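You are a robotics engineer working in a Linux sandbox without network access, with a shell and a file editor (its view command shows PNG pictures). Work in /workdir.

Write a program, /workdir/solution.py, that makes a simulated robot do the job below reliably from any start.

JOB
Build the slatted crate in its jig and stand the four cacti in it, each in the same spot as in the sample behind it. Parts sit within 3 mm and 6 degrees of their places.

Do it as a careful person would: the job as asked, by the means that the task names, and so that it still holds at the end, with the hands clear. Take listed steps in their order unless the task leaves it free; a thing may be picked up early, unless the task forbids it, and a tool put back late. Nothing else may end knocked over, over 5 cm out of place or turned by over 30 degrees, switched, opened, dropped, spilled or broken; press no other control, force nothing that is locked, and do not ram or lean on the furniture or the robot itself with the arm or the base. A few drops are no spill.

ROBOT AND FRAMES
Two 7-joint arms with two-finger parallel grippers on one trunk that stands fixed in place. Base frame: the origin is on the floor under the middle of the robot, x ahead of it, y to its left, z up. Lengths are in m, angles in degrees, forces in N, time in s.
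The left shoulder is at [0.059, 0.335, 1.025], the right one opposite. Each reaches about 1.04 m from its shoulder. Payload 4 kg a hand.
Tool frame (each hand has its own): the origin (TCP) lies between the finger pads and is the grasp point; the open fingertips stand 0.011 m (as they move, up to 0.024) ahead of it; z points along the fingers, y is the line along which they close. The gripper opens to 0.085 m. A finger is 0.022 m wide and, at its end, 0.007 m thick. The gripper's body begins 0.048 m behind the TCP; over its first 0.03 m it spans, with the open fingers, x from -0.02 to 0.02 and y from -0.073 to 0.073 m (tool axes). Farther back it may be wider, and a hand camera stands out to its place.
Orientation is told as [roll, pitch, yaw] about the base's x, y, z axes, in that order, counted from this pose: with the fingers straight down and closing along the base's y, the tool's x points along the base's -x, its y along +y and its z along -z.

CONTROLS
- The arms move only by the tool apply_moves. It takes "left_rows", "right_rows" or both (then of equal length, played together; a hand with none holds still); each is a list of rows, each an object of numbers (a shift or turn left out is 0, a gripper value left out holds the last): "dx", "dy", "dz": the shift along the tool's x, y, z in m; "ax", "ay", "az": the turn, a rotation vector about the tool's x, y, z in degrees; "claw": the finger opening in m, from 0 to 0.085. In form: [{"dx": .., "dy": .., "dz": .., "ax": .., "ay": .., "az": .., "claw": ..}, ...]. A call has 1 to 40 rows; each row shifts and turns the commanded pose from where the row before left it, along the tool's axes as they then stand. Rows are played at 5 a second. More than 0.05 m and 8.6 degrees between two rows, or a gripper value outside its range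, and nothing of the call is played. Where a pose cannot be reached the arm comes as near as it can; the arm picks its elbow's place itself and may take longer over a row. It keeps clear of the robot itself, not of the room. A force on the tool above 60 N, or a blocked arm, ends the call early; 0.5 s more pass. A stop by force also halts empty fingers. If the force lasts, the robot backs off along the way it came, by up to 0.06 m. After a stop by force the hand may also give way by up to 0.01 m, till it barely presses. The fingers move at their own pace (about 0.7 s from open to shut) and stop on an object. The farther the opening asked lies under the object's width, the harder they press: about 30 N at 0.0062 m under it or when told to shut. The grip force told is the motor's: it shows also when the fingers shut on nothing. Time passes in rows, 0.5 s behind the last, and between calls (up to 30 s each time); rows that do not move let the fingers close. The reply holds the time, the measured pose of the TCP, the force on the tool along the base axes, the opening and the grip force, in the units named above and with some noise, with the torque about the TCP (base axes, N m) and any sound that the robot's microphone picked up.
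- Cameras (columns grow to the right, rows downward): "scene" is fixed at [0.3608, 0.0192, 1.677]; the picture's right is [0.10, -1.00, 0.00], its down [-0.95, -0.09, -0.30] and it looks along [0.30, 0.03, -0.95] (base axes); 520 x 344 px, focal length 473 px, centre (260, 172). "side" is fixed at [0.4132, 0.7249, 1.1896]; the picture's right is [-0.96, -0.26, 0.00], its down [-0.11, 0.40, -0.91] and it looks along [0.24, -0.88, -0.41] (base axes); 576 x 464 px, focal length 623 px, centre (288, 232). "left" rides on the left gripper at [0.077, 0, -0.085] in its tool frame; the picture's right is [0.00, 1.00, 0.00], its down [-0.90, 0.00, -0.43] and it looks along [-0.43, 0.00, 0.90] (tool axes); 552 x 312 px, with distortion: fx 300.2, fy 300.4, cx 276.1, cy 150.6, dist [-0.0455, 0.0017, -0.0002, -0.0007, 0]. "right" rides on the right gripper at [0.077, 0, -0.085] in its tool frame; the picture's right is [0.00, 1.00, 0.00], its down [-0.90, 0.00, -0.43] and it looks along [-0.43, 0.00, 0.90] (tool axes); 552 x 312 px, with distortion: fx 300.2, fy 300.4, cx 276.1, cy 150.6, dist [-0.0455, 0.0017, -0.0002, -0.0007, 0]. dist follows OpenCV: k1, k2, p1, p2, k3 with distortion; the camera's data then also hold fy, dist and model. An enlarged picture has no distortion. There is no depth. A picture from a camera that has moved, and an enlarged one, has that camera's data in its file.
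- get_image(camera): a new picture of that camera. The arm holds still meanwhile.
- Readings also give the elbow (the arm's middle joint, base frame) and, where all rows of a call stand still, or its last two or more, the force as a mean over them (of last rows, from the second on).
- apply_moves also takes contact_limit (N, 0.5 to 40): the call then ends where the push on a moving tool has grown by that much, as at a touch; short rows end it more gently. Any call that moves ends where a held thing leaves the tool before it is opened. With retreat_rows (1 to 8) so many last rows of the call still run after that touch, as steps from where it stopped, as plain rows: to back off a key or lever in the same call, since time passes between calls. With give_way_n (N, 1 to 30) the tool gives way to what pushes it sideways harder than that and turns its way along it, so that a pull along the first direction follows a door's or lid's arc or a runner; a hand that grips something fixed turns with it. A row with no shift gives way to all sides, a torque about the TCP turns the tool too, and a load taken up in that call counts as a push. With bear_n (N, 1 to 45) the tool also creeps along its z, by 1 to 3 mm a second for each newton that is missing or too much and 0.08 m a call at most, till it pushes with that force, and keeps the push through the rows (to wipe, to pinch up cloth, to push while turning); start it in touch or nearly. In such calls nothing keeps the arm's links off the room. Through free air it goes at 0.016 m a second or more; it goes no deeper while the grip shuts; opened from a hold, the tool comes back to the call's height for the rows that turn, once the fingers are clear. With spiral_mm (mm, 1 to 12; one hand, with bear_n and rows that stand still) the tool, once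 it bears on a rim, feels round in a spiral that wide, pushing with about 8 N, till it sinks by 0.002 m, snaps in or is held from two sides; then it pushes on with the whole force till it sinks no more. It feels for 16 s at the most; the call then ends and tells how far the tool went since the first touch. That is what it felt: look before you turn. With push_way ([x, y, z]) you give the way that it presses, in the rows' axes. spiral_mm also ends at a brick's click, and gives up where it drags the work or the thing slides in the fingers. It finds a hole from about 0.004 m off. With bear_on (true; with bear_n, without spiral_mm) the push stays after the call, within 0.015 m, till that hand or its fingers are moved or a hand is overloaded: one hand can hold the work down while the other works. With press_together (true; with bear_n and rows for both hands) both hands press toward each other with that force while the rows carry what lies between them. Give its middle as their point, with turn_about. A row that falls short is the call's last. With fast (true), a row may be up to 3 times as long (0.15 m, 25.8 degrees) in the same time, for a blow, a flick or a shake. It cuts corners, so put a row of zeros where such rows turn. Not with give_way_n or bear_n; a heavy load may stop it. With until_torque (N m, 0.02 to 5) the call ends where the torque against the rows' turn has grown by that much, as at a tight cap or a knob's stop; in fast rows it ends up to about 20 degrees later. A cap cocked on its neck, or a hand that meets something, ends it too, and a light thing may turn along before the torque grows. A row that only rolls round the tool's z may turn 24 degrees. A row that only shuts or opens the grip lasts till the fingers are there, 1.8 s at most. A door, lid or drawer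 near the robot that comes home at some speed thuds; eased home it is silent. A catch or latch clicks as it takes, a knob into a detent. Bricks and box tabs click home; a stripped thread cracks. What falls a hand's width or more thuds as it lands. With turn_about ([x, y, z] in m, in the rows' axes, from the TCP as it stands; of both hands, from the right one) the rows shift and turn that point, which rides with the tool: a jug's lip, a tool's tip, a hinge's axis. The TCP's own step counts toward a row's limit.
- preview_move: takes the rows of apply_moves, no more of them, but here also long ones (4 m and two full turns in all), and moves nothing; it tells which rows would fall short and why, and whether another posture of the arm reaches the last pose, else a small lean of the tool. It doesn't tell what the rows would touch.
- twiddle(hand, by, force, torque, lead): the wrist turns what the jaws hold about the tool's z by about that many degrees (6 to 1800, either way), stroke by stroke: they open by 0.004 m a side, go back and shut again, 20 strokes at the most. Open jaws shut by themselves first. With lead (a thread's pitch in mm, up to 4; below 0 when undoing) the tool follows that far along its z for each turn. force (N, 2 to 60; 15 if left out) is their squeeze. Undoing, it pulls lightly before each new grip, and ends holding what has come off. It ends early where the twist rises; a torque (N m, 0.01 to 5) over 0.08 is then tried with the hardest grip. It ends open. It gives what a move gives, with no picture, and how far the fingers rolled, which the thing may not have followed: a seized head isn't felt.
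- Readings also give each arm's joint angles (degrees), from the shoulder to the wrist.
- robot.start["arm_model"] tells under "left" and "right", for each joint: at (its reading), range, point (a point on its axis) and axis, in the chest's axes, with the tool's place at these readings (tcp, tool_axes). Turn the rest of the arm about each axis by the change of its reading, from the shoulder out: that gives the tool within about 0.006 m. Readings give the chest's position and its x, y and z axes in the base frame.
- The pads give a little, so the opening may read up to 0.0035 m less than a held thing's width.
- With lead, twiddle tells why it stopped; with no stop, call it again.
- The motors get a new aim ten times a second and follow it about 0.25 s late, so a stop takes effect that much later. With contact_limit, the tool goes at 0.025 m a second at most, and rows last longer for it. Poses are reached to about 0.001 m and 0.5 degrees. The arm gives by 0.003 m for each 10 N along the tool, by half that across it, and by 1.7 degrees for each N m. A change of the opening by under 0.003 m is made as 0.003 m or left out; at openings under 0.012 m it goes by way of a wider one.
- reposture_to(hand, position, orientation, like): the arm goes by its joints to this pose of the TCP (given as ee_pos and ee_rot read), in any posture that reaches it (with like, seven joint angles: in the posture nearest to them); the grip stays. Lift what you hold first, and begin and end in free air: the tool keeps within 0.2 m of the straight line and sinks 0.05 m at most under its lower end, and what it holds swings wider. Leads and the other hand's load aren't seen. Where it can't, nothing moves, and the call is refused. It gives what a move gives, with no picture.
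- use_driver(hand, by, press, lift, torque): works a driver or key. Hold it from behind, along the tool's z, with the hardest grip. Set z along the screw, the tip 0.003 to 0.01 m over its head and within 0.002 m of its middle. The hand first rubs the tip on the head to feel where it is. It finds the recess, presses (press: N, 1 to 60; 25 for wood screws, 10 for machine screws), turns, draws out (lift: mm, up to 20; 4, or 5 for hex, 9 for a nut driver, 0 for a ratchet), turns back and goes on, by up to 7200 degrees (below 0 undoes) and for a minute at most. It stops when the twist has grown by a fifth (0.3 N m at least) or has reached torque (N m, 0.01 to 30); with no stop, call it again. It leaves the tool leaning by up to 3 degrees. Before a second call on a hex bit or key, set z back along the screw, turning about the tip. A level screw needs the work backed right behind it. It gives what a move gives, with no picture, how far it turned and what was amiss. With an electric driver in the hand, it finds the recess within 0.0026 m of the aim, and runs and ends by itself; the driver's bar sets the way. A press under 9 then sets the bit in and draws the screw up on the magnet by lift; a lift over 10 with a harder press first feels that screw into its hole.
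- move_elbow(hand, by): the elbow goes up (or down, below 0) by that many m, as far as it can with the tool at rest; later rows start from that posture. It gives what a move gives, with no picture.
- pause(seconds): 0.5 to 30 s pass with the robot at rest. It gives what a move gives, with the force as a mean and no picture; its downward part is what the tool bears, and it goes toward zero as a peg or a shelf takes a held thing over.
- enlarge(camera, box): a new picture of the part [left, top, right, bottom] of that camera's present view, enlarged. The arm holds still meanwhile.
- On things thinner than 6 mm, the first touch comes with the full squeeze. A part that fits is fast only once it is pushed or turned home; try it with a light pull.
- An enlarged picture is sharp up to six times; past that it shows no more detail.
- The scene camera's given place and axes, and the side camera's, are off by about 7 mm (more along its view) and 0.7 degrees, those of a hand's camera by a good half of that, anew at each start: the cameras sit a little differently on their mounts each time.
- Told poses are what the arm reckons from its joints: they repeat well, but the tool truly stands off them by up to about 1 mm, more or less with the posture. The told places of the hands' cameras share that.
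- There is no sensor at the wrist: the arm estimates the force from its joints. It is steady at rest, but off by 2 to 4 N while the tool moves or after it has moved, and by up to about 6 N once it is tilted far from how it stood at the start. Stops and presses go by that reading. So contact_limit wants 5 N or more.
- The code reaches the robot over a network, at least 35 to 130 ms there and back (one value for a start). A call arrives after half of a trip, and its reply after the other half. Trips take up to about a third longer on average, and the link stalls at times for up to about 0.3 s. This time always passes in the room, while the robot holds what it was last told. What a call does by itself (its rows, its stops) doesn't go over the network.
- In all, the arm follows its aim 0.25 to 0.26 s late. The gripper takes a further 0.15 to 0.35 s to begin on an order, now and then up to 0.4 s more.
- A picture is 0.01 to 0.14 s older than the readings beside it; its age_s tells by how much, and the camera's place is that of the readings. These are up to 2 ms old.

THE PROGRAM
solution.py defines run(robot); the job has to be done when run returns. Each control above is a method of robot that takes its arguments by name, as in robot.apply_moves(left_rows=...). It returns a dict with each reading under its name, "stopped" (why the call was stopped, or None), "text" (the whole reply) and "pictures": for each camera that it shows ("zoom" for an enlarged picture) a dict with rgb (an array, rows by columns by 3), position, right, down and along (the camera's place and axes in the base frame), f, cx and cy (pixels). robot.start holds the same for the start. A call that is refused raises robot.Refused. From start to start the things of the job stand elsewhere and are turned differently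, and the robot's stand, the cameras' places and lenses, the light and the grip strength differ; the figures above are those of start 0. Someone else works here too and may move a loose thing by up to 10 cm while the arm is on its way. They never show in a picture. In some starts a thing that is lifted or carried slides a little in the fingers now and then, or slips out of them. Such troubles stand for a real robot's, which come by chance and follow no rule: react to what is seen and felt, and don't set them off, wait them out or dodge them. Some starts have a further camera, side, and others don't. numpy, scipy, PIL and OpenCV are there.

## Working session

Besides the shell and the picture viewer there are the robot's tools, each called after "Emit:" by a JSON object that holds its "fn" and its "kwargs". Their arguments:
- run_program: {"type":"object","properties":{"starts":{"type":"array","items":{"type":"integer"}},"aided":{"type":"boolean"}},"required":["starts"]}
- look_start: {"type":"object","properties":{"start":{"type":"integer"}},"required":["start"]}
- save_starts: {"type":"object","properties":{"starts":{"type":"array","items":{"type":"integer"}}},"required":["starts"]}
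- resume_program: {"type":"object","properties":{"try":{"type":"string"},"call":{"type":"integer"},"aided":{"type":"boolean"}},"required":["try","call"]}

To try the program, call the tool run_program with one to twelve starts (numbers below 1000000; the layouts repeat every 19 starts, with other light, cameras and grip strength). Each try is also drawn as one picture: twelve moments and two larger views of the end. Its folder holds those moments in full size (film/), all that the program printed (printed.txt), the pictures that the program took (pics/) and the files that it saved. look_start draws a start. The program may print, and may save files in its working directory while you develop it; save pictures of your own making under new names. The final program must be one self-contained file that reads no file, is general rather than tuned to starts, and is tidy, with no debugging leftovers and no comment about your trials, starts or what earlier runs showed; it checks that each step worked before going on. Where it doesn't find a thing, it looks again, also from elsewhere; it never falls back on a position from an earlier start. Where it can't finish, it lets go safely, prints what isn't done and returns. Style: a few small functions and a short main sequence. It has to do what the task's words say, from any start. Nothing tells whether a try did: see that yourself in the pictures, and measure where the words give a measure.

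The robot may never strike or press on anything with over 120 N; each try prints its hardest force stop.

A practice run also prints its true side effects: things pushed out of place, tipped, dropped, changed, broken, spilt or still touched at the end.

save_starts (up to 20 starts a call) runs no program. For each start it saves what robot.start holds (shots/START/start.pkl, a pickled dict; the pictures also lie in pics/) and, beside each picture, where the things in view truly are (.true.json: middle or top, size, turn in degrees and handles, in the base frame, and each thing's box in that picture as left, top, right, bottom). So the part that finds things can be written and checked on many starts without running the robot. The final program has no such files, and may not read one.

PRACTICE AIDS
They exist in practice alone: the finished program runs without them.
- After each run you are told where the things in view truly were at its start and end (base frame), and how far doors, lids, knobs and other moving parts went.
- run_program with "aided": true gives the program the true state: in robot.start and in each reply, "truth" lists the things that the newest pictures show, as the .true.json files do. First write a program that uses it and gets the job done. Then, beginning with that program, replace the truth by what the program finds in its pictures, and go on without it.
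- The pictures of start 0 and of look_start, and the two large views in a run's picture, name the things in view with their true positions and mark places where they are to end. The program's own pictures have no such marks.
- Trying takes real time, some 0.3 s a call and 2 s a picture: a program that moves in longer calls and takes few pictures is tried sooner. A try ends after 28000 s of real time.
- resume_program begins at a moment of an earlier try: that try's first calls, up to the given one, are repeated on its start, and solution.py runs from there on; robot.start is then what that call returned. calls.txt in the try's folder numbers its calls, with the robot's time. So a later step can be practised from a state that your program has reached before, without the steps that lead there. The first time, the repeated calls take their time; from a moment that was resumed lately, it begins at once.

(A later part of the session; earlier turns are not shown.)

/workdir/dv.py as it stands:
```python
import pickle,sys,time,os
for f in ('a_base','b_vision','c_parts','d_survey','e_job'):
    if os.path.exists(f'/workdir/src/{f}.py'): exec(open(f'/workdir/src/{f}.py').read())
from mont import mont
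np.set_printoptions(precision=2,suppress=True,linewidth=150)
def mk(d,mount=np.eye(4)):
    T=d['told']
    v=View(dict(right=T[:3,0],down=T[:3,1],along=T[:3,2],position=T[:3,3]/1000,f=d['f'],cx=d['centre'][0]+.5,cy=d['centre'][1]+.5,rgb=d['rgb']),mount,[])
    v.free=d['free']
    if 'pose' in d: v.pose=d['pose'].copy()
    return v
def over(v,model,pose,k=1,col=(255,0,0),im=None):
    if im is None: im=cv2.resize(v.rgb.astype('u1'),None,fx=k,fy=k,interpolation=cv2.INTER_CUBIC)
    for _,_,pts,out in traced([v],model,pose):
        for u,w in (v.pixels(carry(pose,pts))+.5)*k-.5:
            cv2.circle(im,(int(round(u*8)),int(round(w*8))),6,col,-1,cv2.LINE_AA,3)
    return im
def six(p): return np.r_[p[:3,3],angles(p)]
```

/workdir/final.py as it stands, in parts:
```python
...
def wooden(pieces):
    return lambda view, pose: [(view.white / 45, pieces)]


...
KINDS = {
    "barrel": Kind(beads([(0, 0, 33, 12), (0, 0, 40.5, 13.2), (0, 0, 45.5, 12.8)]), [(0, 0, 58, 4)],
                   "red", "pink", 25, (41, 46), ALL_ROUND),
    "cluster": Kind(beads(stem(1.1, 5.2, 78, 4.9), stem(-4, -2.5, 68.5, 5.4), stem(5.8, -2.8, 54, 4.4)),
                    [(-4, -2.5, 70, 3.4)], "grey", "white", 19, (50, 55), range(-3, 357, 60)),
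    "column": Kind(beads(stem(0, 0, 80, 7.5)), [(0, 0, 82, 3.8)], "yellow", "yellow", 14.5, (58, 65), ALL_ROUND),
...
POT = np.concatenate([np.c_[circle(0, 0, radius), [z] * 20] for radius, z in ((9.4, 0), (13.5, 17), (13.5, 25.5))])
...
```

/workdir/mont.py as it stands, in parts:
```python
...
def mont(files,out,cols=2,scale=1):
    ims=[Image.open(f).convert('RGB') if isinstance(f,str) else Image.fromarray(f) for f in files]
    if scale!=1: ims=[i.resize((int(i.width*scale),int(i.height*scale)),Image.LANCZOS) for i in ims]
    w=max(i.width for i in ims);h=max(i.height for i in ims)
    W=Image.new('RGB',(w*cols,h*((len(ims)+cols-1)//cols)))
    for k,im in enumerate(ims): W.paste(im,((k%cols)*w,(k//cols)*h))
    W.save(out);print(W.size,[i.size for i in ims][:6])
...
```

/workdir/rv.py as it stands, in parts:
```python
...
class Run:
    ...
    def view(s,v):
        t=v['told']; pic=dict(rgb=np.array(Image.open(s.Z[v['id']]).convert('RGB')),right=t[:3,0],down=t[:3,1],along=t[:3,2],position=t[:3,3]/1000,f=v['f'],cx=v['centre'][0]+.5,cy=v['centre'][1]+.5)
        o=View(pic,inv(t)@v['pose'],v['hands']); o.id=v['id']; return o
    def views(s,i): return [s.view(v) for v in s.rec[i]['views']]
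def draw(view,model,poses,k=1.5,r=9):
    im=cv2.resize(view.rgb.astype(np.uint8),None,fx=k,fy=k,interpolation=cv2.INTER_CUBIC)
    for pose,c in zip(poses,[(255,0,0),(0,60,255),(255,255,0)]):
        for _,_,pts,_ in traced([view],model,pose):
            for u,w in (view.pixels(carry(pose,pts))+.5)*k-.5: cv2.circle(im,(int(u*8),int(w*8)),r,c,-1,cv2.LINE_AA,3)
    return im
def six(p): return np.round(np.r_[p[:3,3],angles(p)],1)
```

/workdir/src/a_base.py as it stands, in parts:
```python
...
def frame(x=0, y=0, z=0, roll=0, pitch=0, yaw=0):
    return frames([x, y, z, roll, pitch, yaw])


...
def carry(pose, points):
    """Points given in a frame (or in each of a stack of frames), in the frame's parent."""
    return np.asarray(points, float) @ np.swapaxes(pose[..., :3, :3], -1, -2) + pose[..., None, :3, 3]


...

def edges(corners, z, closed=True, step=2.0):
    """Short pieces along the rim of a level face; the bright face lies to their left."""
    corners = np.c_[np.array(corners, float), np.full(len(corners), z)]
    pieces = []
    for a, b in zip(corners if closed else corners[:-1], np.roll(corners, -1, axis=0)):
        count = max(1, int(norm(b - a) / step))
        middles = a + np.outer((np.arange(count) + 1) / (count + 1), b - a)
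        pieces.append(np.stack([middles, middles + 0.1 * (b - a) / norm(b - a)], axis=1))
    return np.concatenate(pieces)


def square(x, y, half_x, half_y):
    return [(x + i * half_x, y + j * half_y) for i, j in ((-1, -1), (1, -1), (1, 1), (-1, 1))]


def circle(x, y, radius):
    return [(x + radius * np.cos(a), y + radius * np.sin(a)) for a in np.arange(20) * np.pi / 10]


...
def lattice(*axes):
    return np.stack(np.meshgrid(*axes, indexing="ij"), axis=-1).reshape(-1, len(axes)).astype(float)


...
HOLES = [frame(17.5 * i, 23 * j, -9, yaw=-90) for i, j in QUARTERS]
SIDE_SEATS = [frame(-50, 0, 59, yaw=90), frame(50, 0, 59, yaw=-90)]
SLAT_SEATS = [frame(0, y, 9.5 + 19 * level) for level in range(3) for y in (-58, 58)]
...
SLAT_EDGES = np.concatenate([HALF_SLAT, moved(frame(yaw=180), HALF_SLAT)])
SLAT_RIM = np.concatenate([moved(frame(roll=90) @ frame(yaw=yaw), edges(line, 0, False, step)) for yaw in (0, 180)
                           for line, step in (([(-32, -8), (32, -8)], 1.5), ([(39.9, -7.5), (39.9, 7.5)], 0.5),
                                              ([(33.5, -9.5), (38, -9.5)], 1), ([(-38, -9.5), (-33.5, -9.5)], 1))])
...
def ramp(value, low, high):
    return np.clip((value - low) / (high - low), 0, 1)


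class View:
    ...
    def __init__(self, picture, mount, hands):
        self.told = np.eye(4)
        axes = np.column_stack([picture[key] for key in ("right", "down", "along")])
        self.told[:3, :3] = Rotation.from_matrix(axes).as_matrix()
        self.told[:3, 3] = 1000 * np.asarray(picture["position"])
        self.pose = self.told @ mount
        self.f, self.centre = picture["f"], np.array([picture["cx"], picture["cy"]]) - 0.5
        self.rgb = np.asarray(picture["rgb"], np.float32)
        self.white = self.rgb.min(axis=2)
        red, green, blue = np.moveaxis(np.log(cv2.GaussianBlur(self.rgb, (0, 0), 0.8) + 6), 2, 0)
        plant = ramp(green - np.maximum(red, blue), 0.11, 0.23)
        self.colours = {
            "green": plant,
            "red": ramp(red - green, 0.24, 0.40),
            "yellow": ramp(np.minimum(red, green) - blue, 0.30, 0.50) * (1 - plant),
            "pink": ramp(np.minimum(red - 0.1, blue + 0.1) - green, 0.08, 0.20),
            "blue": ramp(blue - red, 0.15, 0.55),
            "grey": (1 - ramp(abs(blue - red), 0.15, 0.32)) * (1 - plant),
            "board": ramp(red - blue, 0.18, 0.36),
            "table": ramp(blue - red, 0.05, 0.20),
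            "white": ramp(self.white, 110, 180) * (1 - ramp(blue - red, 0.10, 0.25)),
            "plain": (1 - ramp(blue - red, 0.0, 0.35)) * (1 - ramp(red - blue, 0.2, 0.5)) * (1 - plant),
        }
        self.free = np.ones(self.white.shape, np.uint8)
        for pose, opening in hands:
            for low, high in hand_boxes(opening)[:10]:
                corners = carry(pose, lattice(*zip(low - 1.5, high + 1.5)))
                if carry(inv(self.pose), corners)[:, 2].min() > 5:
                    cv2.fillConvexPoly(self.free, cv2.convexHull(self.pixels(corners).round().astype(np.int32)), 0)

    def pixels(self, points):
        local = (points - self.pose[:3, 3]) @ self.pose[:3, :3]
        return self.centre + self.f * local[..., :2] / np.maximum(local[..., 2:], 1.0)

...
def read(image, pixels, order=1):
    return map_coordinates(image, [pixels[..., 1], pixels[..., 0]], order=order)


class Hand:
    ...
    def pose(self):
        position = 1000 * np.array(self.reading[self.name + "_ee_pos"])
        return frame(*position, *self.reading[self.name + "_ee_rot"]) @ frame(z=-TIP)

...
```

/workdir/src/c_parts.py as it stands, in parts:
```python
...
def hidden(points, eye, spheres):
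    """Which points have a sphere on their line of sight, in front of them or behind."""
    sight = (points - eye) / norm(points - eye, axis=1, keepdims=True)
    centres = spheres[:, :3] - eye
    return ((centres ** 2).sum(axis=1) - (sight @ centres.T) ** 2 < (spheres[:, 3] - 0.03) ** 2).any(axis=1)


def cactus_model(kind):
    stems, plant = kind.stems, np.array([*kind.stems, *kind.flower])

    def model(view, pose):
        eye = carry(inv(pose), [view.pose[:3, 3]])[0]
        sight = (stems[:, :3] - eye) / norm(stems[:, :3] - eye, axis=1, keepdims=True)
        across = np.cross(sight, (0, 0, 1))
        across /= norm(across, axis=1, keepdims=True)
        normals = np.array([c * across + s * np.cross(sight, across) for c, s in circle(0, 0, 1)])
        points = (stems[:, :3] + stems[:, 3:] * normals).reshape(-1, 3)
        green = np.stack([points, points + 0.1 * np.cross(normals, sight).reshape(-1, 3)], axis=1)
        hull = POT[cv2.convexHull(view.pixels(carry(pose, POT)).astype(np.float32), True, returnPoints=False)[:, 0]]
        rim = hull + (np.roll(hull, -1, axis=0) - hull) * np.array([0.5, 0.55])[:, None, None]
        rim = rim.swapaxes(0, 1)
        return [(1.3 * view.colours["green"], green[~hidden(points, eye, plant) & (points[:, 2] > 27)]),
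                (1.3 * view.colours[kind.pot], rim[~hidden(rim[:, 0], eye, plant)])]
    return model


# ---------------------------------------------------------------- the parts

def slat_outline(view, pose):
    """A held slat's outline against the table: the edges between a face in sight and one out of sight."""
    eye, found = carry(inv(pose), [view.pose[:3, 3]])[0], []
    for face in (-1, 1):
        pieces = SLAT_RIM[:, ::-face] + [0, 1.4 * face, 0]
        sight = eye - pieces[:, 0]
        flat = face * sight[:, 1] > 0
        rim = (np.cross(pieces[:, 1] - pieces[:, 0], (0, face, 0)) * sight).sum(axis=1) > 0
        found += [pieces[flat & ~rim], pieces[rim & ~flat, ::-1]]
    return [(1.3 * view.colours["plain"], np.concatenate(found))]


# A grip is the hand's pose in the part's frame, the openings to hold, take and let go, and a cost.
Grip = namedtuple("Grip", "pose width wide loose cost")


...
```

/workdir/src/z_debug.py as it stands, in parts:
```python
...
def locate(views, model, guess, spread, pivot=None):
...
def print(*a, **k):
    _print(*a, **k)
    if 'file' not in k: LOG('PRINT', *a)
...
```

View /workdir/v/c.png

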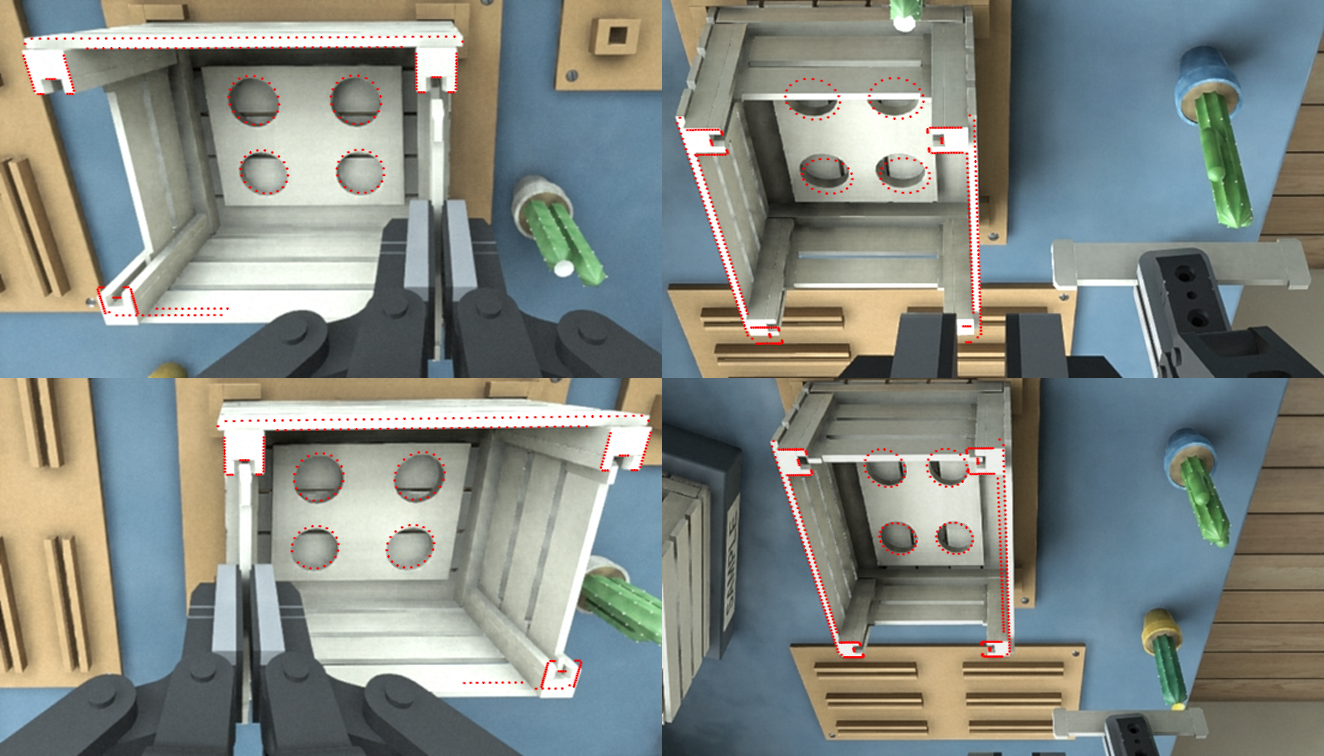

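```bash
cd /workdir && cat > ed.py <<'EOF'
def sub(path, a, b, n=1):
    path='/workdir/src/'+[f for f in __import__('os').listdir('/workdir/src') if f.startswith(path)][0]
    s=open(path).read(); assert s.count(a)>=1, (path,a); open(path,'w').write(s.replace(a,b) if n==0 else s.replace(a,b,n))
def between(path, a, b, new):
    path='/workdir/src/'+[f for f in __import__('os').listdir('/workdir/src') if f.startswith(path)][0]
    s=open(path).read(); i=s.index(a); j=s.index(b,i) if b else len(s); open(path,'w').write(s[:i]+new+s[j:])
EOF
python3 - <<'EOF'
from ed import *
sub('a','frame(-50, 0, 59, yaw=90), frame(50, 0, 59, yaw=-90)','frame(-50.6, 0, 59, yaw=90), frame(50.6, 0, 59, yaw=-90)')
sub('a','''            "plain": (1 - ramp(blue - red, 0.0, 0.35)) * (1 - ramp(red - blue, 0.2, 0.5)) * (1 - plant),
''','')
sub('a','''        red, green, blue = np.moveaxis(np.log(cv2.GaussianBlur(self.rgb, (0, 0), 0.8) + 6), 2, 0)
''','''        self.shades = np.log(cv2.GaussianBlur(self.rgb, (0, 0), 0.8) + 6)
        red, green, blue = np.moveaxis(self.shades, 2, 0)
''')
sub('a','"red": ramp(red - green, 0.24, 0.40),','"red": ramp(red - green, 0.05, 0.35),')
between('c','def slat_outline','# A grip is','''def slat_outline(view, pose):
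    """A slat before any background: its top if seen edge-on, else the rim of what looks like its face."""
    eye = carry(inv(pose), [view.pose[:3, 3]])[0]
    if abs(eye[1]) < 20:
        return wooden(SLAT_EDGES)(view, pose)
    face, halves = int(np.sign(eye[1])), []
    rim = SLAT_RIM[:, ::-face] + [0, 1.4 * face, 0]
    for half in (-1, 1):
        probes = view.pixels(carry(pose, lattice(half * np.arange(16, 34, 2), [1.5 * face], np.arange(-7, 3))))
        shade = [np.median(read(view.shades[..., channel], probes)) for channel in range(3)]
        halves.append((-1.5 * ramp(norm(view.shades - shade, axis=2), 0.08, 0.45), rim[half * rim[:, 0, 0] > 0]))
    return halves


''')
between('c','def cactus_model','# ---------------------------------------------------------------- the parts','''def cactus_model(kind):
    """The outlines of the green stems and of the pot."""
    stems, plant = kind.stems, np.array([*kind.stems, *kind.flower])

    def model(view, pose):
        eye = carry(inv(pose), [view.pose[:3, 3]])[0]
        distance = norm(stems[:, :3] - eye, axis=1, keepdims=True)
        sight, sine = (stems[:, :3] - eye) / distance, stems[:, 3:] / distance
        across = np.cross(sight, (0, 0, 1))
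        across /= norm(across, axis=1, keepdims=True)
        normals = np.array([c * across + s * np.cross(sight, across) for c, s in circle(0, 0, 1, 40)])
        points = (stems[:, :3] + stems[:, 3:] * (normals * np.sqrt(1 - sine ** 2) - sight * sine)).reshape(-1, 3)
        green = np.stack([points, points + 0.1 * np.cross(normals, sight).reshape(-1, 3)], axis=1)
        hull = POT[cv2.convexHull(view.pixels(carry(pose, POT)).astype(np.float32), True, returnPoints=False)[:, 0]]
        sides = zip(hull, np.roll(hull, -1, axis=0))
        rim = np.concatenate([pieces_of(a, b, 2.0) for a, b in sides])
        return [(1.3 * view.colours["green"], green[~hidden(points, eye, plant) & (points[:, 2] > 27)]),
                (1.3 * view.colours[kind.pot], rim[~hidden(rim[:, 0], eye, plant)])]
    return model


''')
between('a','def edges(','def square','''def pieces_of(a, b, step):
    """Short pieces (pairs of points) spread along a line."""
    count = max(1, int(norm(b - a) / step))
    middles = a + np.outer((np.arange(count) + 1) / (count + 1), b - a)
    return np.stack([middles, middles + 0.1 * (b - a) / norm(b - a)], axis=1)


def edges(corners, z, closed=True, step=2.0):
    """Pieces along the rim of a level face; the bright face lies to their left."""
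    corners = np.c_[np.array(corners, float), np.full(len(corners), z)]
    sides = zip(corners if closed else corners[:-1], np.roll(corners, -1, axis=0))
    return np.concatenate([pieces_of(a, b, step) for a, b in sides])


''')
sub('a','''def circle(x, y, radius):
    return [(x + radius * np.cos(a), y + radius * np.sin(a)) for a in np.arange(20) * np.pi / 10]''','''def circle(x, y, radius, count=20):
    return [(x + radius * np.cos(a), y + radius * np.sin(a)) for a in np.arange(count) * 2 * np.pi / count]''')
EOF
cat > t23.py <<'EOF'
from rv import *
ims=[]
for n in sys.argv[1:]:
    r=Run(n);seen=0
    for i,R in enumerate(r.rec):
        if 'cactus' in R['name']:
            k=R['name'].split()[0];m=cactus_model(KINDS[k]);vs=r.views(i)
            p,s=locate(vs,m,R['guess'],R['spread'],R['pivot'])
            t=[x for x in R['truth'] if k in x['name']]
            print(n,i,k,six(p),'%.2f'%s,[(1000*np.array(x['centre']),x['foot_top_z'][0],x['yaw'],x['tilt']) for x in t])
            if seen<1 or len(vs)>1: ims+=[draw(v,m,[p],1,7) for v in vs]
            seen+=1
mont(ims[:9],'v/a.png',3,1)
EOF
python3 t23.py 015:7 015:16 015:3
```

```text
015:7 93 barrel [529.4 -91.2 730.   -0.   -0.    0.9] 0.35 [(array([529., -92., 760.]), 0.73, 3.0, 0)]
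015:7 94 barrel [529.8 -96.2 730.   -0.    0.   -2. ] 0.34 [(array([529., -92., 760.]), 0.73, 3.0, 0)]
015:7 97 barrel [654.6 -18.2 812.2 -12.1   0.1 -88.4] 0.35 [(array([669., -18., 845.]), 0.815, -85.0, 2)]
015:16 82 barrel [582.5 112.7 730.    0.1   0.    2.6] 0.37 [(array([577., 111., 760.]), 0.73, 159.0, 0)]
015:16 83 barrel [582.4 112.3 730.   -0.    0.   -1.3] 0.38 [(array([577., 111., 760.]), 0.73, 159.0, 0)]
015:16 84 barrel [581.8 112.3 730.   -0.1  -0.    0.2] 0.42 [(array([577., 111., 760.]), 0.73, 159.0, 0)]
015:16 87 barrel [668.3  82.5 812.3  -0.2 -12.6   0.9] 0.39 [(array([656.,  82., 845.]), 0.815, 158.0, 1)]
015:3 139 barrel [ 524.7 -150.5  730.    -0.    -0.     1.2] 0.33 [(array([ 529., -147.,  760.]), 0.73, -141.0, 0)]
015:3 140 barrel [ 524.7 -150.5  730.    -0.    -0.    -6.9] 0.34 [(array([ 529., -147.,  760.]), 0.73, -141.0, 0)]
015:3 141 barrel [ 524.5 -150.5  730.    -0.    -0.    -2.9] 0.36 [(array([ 529., -147.,  760.]), 0.73, -141.0, 0)]
015:3 142 barrel [ 529.  -146.1  730.1    0.    -0.    -3.8] 0.36 [(array([ 529., -147.,  760.]), 0.73, -141.0, 0)]
015:3 143 barrel [ 524.8 -150.7  730.     0.     0.    -0.8] 0.34 [(array([ 529., -147.,  760.]), 0.73, -141.0, 0)]
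015:3 144 barrel [ 528.9 -146.4  730.    -0.    -0.     1.8] 0.37 [(array([ 529., -147.,  760.]), 0.73, -141.0, 0)]
(1656, 945) [(552, 315), (552, 315), (552, 315), (552, 315), (552, 315), (552, 315)]
```

View /workdir/v/a.png

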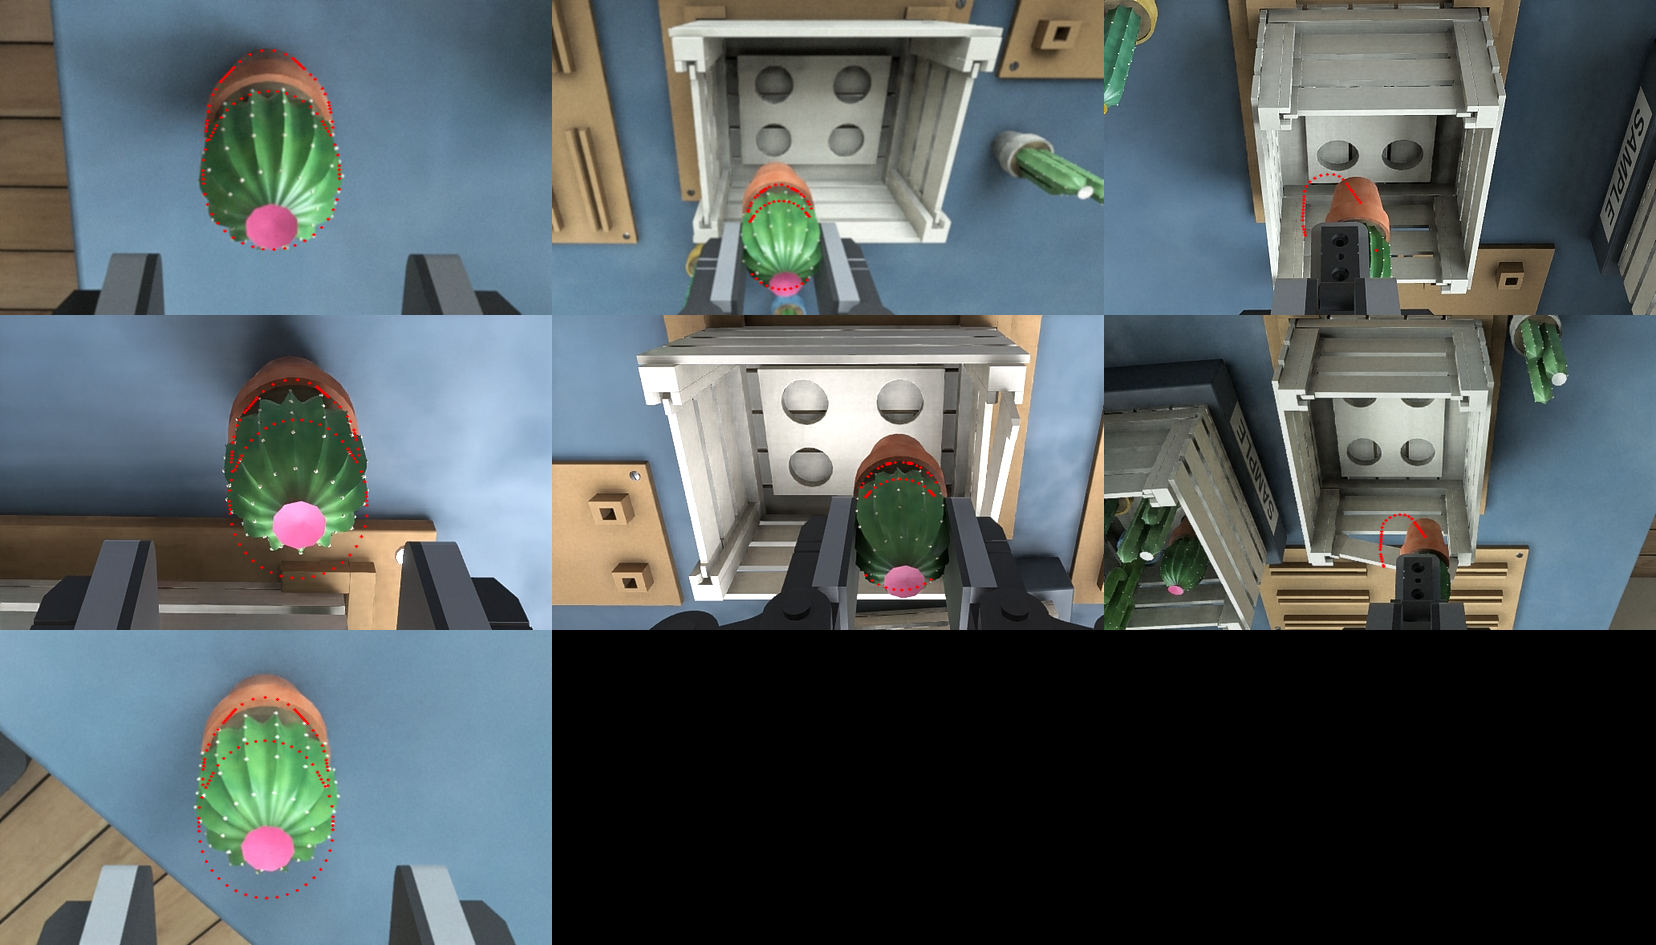

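```bash
cd /workdir; wc -l src/*.py; cat src/a_base.py
```

```text
  350 src/a_base.py
   86 src/b_vision.py
  138 src/c_parts.py
  116 src/d_survey.py
  294 src/e_job.py
    7 src/t_reach.py
   31 src/t_survey.py
   83 src/z_debug.py
 1105 total
"""Build the slatted crate in its jig, then stand the four cacti in it as in the sample.

Lengths are in mm, angles in degrees, and poses are 4x4 matrices in the base frame.
A hand's pose has its origin at the shut fingertips, z toward the wrist, y along the
line on which the fingers close, and the hand camera on its -x side.
"""
import itertools
from collections import namedtuple

import cv2
import numpy as np
from numpy.linalg import inv, norm
from scipy.ndimage import map_coordinates
from scipy.optimize import least_squares, linear_sum_assignment
from scipy.spatial.transform import Rotation


class Stuck(Exception):
    """A step cannot be carried on."""


class Lost(Stuck):
    """A part is not where it was last known to be."""


# ---------------------------------------------------------------- geometry

def frames(values):
    """Poses from rows of x, y, z, roll, pitch, yaw."""
    values = np.asarray(values, float)
    poses = np.tile(np.eye(4), values.shape[:-1] + (1, 1))
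    poses[..., :3, :3] = Rotation.from_euler("xyz", values[..., 3:], degrees=True).as_matrix()
    poses[..., :3, 3] = values[..., :3]
    return poses


def frame(x=0, y=0, z=0, roll=0, pitch=0, yaw=0):
    return frames([x, y, z, roll, pitch, yaw])


def angles(pose):
    return Rotation.from_matrix(pose[:3, :3]).as_euler("xyz", degrees=True)


def carry(pose, points):
    """Points given in a frame (or in each of a stack of frames), in the frame's parent."""
    return np.asarray(points, float) @ np.swapaxes(pose[..., :3, :3], -1, -2) + pose[..., None, :3, 3]


def raised(pose, by):
    return frame(z=by) @ pose


def mismatch(pose, goal):
    """Distance and angle between two poses."""
    turn = Rotation.from_matrix(pose[:3, :3].T @ goal[:3, :3]).magnitude()
    return norm(pose[:3, 3] - goal[:3, 3]), np.degrees(turn)


def pieces_of(a, b, step):
    """Short pieces (pairs of points) spread along a line."""
    count = max(1, int(norm(b - a) / step))
    middles = a + np.outer((np.arange(count) + 1) / (count + 1), b - a)
    return np.stack([middles, middles + 0.1 * (b - a) / norm(b - a)], axis=1)


def edges(corners, z, closed=True, step=2.0):
    """Pieces along the rim of a level face; the bright face lies to their left."""
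    corners = np.c_[np.array(corners, float), np.full(len(corners), z)]
    sides = zip(corners if closed else corners[:-1], np.roll(corners, -1, axis=0))
    return np.concatenate([pieces_of(a, b, step) for a, b in sides])


def square(x, y, half_x, half_y):
    return [(x + i * half_x, y + j * half_y) for i, j in ((-1, -1), (1, -1), (1, 1), (-1, 1))]


def circle(x, y, radius, count=20):
    return [(x + radius * np.cos(a), y + radius * np.sin(a)) for a in np.arange(count) * 2 * np.pi / count]


def moved(pose, pieces):
    return carry(pose, pieces.reshape(-1, 3)).reshape(pieces.shape)


def lattice(*axes):
    return np.stack(np.meshgrid(*axes, indexing="ij"), axis=-1).reshape(-1, len(axes)).astype(float)


def block(low, high, step, radius=0.0):
    """Spheres (x, y, z, radius) that fill a box."""
    return lattice(*[np.linspace(a, b, int(np.ceil((b - a) / step)) + 1) for a, b in zip(low, high)], [radius])


def shifted(pose, spheres):
    return np.c_[carry(pose, spheres[:, :3]), spheres[:, 3]]


# ---------------------------------------------------------------- the kit

TABLE, OVER_ALL = 730.0, 865.0
QUARTERS = [(1, 1), (1, -1), (-1, 1), (-1, -1)]

# The crate's frame lies in the middle of its floor, level with the tops of the two battens.
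HOLES = [frame(17.5 * i, 23 * j, -9, yaw=-90) for i, j in QUARTERS]
SIDE_SEATS = [frame(-50.6, 0, 59, yaw=90), frame(50.6, 0, 59, yaw=-90)]
SLAT_SEATS = [frame(0, y, 9.5 + 19 * level) for level in range(3) for y in (-58, 58)]
SOCKET_EDGES = np.concatenate([edges(square(41.5 * i, 58 * j, 3.7, 3.7)[::-1], 0, step=1.2) for i, j in QUARTERS])
HOLE_EDGES = np.concatenate([edges(circle(*hole[:2, 3], 11.4)[::-1], -3.1) for hole in HOLES])
FLOOR_EDGES = np.concatenate([SOCKET_EDGES, HOLE_EDGES])

# A side's frame lies over the middle of its top slat, level with the post tops; y points outward.
POST_EDGES = np.concatenate(
    [edges(line, 0, False, 1.0) for x in (-58, 58) for line in (
        [(x - 6, -2), (x - 6, -14.5), (x - 3, -14.5)], [(x + 3, -14.5), (x + 6, -14.5), (x + 6, -2)],
        [(x - 2, -9.9), (x + 2, -9.9)])])
SIDE_EDGES = np.concatenate([POST_EDGES, edges([(-50, -1.5), (50, -1.5)], -4, False, 2.5),
                             edges([(66, -1.5), (66, 1.5), (-66, 1.5), (-66, -1.5)], -4, False, 2.5)])
WALL_EDGES = np.concatenate([moved(seat, SIDE_EDGES) for seat in SIDE_SEATS])

# An end slat's frame lies in its middle, with x along it.
HALF_SLAT = np.concatenate([edges([(-32, -1.5), (32, -1.5)], 8, False, 1.5),
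                            edges([(33, -1.3), (38.3, -1.3)], 9.5, False, 1.2),
                            edges([(-38.3, -1.3), (-33, -1.3)], 9.5, False, 1.2),
                            edges([(39.9, -1.2), (39.9, 1.2)], 8, False, 0.3)])
SLAT_EDGES = np.concatenate([HALF_SLAT, moved(frame(yaw=180), HALF_SLAT)])
SLAT_RIM = np.concatenate([moved(frame(roll=90) @ frame(yaw=yaw), edges(line, 0, False, step)) for yaw in (0, 180)
                           for line, step in (([(-32, -8), (32, -8)], 1.5), ([(39.9, -7.5), (39.9, 7.5)], 0.5),
                                              ([(33.5, -9.5), (38, -9.5)], 1), ([(-38, -9.5), (-33.5, -9.5)], 1))])

# Where the parts stand in their racks, whose frames lie on the table under their middles.
SIDE_SLOTS = [frame(x, 0, 73, yaw=-90) for x in (-17.5, 30.5)]
SLAT_SLOTS = [frame(x, y, 14.5) for y in (-36, 0, 36) for x in (-57, 57)]


# ---------------------------------------------------------------- hands and cameras

TIP, WRIST, UPPER_ARM, FOREARM, REACH = 24.0, 333.5, 421.0, 314.5, 732.0
TOOL_AXES = np.diag([-1.0, 1.0, -1.0])


def hand_boxes(opening):
    """The hand's bulk as boxes (low corner, high corner); the first ten are its fingers and palm."""
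    gap = opening / 2
    half = [((-11, gap, 0), (11, gap + 12, 36)), ((-14, gap, 36), (14, gap + 22, 42)),
            ((-14, gap, 42), (14, gap + 36, 57)), ((-19, 0, 57), (19, gap + 48, 72)),
            ((-19, 0, 72), (19, 68, 115))]
    other = [((x0, -y1, z0), (x1, -y0, z1)) for (x0, y0, z0), (x1, y1, z1) in half]
    rest = [((-46, -46, 115), (46, 46, 380)), ((30, -17, 102), (56, 17, 142)),
            ((-101, -20, 102), (-40, 20, 140)), ((-85, -47, 148), (0, 47, 195))]
    return np.array(half + other + rest, float)


def ramp(value, low, high):
    return np.clip((value - low) / (high - low), 0, 1)


class View:
    """One undistorted picture, with its camera's pose, its colour maps and what the hands hide."""

    def __init__(self, picture, mount, hands):
        self.told = np.eye(4)
        axes = np.column_stack([picture[key] for key in ("right", "down", "along")])
        self.told[:3, :3] = Rotation.from_matrix(axes).as_matrix()
        self.told[:3, 3] = 1000 * np.asarray(picture["position"])
        self.pose = self.told @ mount
        self.f, self.centre = picture["f"], np.array([picture["cx"], picture["cy"]]) - 0.5
        self.rgb = np.asarray(picture["rgb"], np.float32)
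        self.white = self.rgb.min(axis=2)
        self.shades = np.log(cv2.GaussianBlur(self.rgb, (0, 0), 0.8) + 6)
        red, green, blue = np.moveaxis(self.shades, 2, 0)
        plant = ramp(green - np.maximum(red, blue), 0.11, 0.23)
        self.colours = {
            "green": plant,
            "red": ramp(red - green, 0.05, 0.35),
            "yellow": ramp(np.minimum(red, green) - blue, 0.30, 0.50) * (1 - plant),
            "pink": ramp(np.minimum(red - 0.1, blue + 0.1) - green, 0.08, 0.20),
            "blue": ramp(blue - red, 0.15, 0.55),
            "grey": (1 - ramp(abs(blue - red), 0.15, 0.32)) * (1 - plant),
            "board": ramp(red - blue, 0.18, 0.36),
            "table": ramp(blue - red, 0.05, 0.20),
            "white": ramp(self.white, 110, 180) * (1 - ramp(blue - red, 0.10, 0.25)),
        }
        self.free = np.ones(self.white.shape, np.uint8)
        for pose, opening in hands:
            for low, high in hand_boxes(opening)[:10]:
                corners = carry(pose, lattice(*zip(low - 1.5, high + 1.5)))
                if carry(inv(self.pose), corners)[:, 2].min() > 5:
                    cv2.fillConvexPoly(self.free, cv2.convexHull(self.pixels(corners).round().astype(np.int32)), 0)

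    def pixels(self, points):
        local = (points - self.pose[:3, 3]) @ self.pose[:3, :3]
        return self.centre + self.f * local[..., :2] / np.maximum(local[..., 2:], 1.0)

    def rays(self, pixels):
        return np.c_[(pixels - self.centre) / self.f, np.ones(len(pixels))] @ self.pose[:3, :3].T

    def scale(self, point):
        """Pixels for each mm at that point."""
        return self.f / max(carry(inv(self.pose), [point])[0, 2], 20.0)

    def sees(self, points):
        return read(self.free, self.pixels(points), order=0) > 0


def read(image, pixels, order=1):
    return map_coordinates(image, [pixels[..., 1], pixels[..., 0]], order=order)


class Hand:
    """One arm with its gripper and its camera."""

    def __init__(self, robot, name):
        self.robot, self.name, self.reading = robot, name, robot.start
        self.side = 1 if name == "left" else -1
        self.other = self.load = None
        self.shoulder = 1000 * (np.array(robot.start["chest position"]) + robot.start["arm_model"][name]["point"][1])
        self.mount = np.eye(4)
        self.lens = View(robot.start["pictures"][name], self.mount, [])
        self.camera = inv(self.pose) @ self.lens.told

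    @property
    def pose(self):
        position = 1000 * np.array(self.reading[self.name + "_ee_pos"])
        return frame(*position, *self.reading[self.name + "_ee_rot"]) @ frame(z=-TIP)

    @property
    def opening(self):
        return 1000 * self.reading[self.name + "_gripper_width"]

    def turn_of(self, pose):
        """Roll, pitch and yaw, the yaw counted the way round that this wrist can turn."""
        roll, pitch, yaw = angles(pose)
        return np.array([roll, pitch, self.side * ((self.side * yaw + 25) % 360 - 25)])

    def stretch(self, pose):
        return norm(carry(pose, [(0, 0, WRIST)])[0] - self.shoulder)

    def strain(self, pose):
        """A cost for taking a pose with the elbow up; infinite beyond the joints' ranges."""
        arm = carry(pose, [(0, 0, WRIST)])[0] - self.shoulder
        span, bearing = norm(arm), np.arctan2(arm[1], arm[0])
        if span > REACH:
            return np.inf
        slope = np.arcsin(arm[2] / span) - np.arccos((span ** 2 + FOREARM ** 2 - UPPER_ARM ** 2) / (2 * span * FOREARM))
        ahead, _, up = -pose[:3, 2] @ frame(pitch=-np.degrees(slope), yaw=np.degrees(bearing))[:3, :3]
        twist = self.side * (self.turn_of(pose)[2] - np.degrees(bearing))
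        if up > -0.35 or ahead < -0.33 or not 15 < twist < 335:
            return np.inf
        return max(span - 700, 0) ** 2 / 400

    def reaching(self, pose, pivot):
        """The pose, leant about a point toward the shoulder as far as it takes to reach it."""
        hinge = np.cross(pose[:3, 2], self.shoulder - pivot)
        lean = np.eye(4)
        lean[:3, :3] = Rotation.from_rotvec(hinge / norm(hinge), degrees=True).as_matrix()
        for _ in range(40):
            if self.stretch(pose) > REACH - 4:
                pose = frame(*pivot) @ lean @ frame(*-pivot) @ pose
        return pose

    def play(self, rows, **limits):
        for first in range(0, len(rows), 40):
            self.reading = self.robot.apply_moves(**{self.name + "_rows": rows[first:first + 40]}, **limits)
            if self.load and self.opening < 0.45 * self.load.width:
                self.load = None
                raise Lost("it slipped out of the fingers")
            if self.reading["stopped"] or "out of reach" in self.reading["text"]:
                return False
        return True

    def move(self, goal, step=30.0, opening=None, **limits):
        """Go to a pose, with the wrist on a straight course; False if that was cut short."""
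        here = self.pose
        turns = np.array([self.turn_of(here), self.turn_of(goal)])
        wrists = np.array([carry(pose, [(0, 0, WRIST)])[0] for pose in (here, goal)])
        length = max(norm(wrists[1] - wrists[0]), mismatch(here, goal)[0])
        count = int(max(length / step, np.abs(turns[1] - turns[0]).sum() / 7.5)) + 1
        rows, last = [], here @ frame(z=TIP)
        for share in np.arange(1, count + 1) / count:
            blend = np.array([1 - share, share])
            pose = frame(*(blend @ wrists), *(blend @ turns)) @ frame(z=-WRIST)
            pose[2, 3] = blend @ [here[2, 3], goal[2, 3]]
            tool = pose @ frame(z=TIP)
            change = inv(last) @ tool
            shift = TOOL_AXES @ change[:3, 3] / 1000
            turn = TOOL_AXES @ Rotation.from_matrix(change[:3, :3]).as_rotvec(degrees=True)
            rows.append(dict(zip(("dx", "dy", "dz", "ax", "ay", "az"), map(float, [*shift, *turn]))))
            last = tool
        if opening is not None:
            rows[0]["claw"] = opening / 1000
        return self.play(rows + [{"dx": 0.0}], **limits)

    def feel(self, goal, step, force):
        """Move until a touch of that force, and leave no push behind; False if there was such a touch."""
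        free = self.move(goal, step, contact_limit=force)
        if free and mismatch(self.pose, goal)[0] > 1.8:
            self.move(frame(*(self.pose - goal)[:3, 3]) @ self.pose)
        return free

    def grip(self, opening):
        self.load = None
        self.play([{"claw": opening / 1000}, {"dx": 0.0}])

    def aiming(self, target, distance, yaw, pitch):
        """The pose from which the camera has the target in the middle of its picture."""
        pose = frame(*target, pitch=pitch, yaw=yaw) @ frame(*-carry(self.camera, [(0, 0, distance)])[0])
        return self.reaching(pose, np.array(target))

    def over(self, pose, by):
        return self.reaching(raised(pose, by), pose[:3, 3] + [0, 0, by])

    def aloft(self, pose, height):
        """The pose lifted to a height for travelling, and drawn back from under the window sill."""
        tip = np.array([min(pose[0, 3], 845), pose[1, 3], max(pose[2, 3], height)])
        return self.reaching(frame(*(tip - pose[:3, 3])) @ pose, tip)

    def travel(self, goal, height=OVER_ALL + 20, opening=None):
        """Go up, across and down to a pose."""
        if mismatch(self.pose, goal)[0] < 25 and mismatch(self.pose, goal)[1] < 20:
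            return self.move(goal, 8, opening)
        return (self.move(self.aloft(self.pose, height), 15) and self.move(self.aloft(goal, height), 30, opening)
                and self.move(goal, 15))

    def rest(self):
        """Go aside, with the arm in its usual posture."""
        place = frame(450, 360 * self.side, 1020, yaw=20 * self.side)
        if mismatch(self.pose, place)[0] > 5:
            self.move(self.aloft(self.pose, OVER_ALL + 20), 15)
            self.move(place)
        joints = self.reading[self.name + "_joint angles"]
        if mismatch(self.pose, place)[0] > 5 or abs(joints[4]) > 70 or joints[5] < 30:
            self.reading = self.robot.reposture_to(
                hand=self.name, position=list((place @ frame(z=TIP))[:3, 3] / 1000), orientation=list(angles(place)),
                like=self.robot.start[self.name + "_joint angles"])

    def look(self, points=None, margin=12.0):
        """A picture, enlarged to the given points with that margin round them."""
        size = np.array(self.lens.white.shape[::-1], float)
        middle, span = size / 2, size
        if points is not None:
            self.lens.pose = self.pose @ self.camera @ self.mount
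            pixels = np.clip(self.lens.pixels(points), 0, size)
            low, high = pixels.min(axis=0), pixels.max(axis=0)
            extent = high - low + 2 * margin * self.lens.scale(points.mean(axis=0))
            span = size * np.clip((extent / size).max(), 0.2, 1)
            middle = np.clip((low + high) / 2, span / 2, size - span / 2)
        box = [int(round(v)) for v in (*(middle - span / 2), *(middle + span / 2))]
        picture = self.robot.enlarge(camera=self.name, box=box)["pictures"]["zoom"]
        return View(picture, self.mount, [(hand.pose, hand.opening) for hand in (self, self.other)])
```

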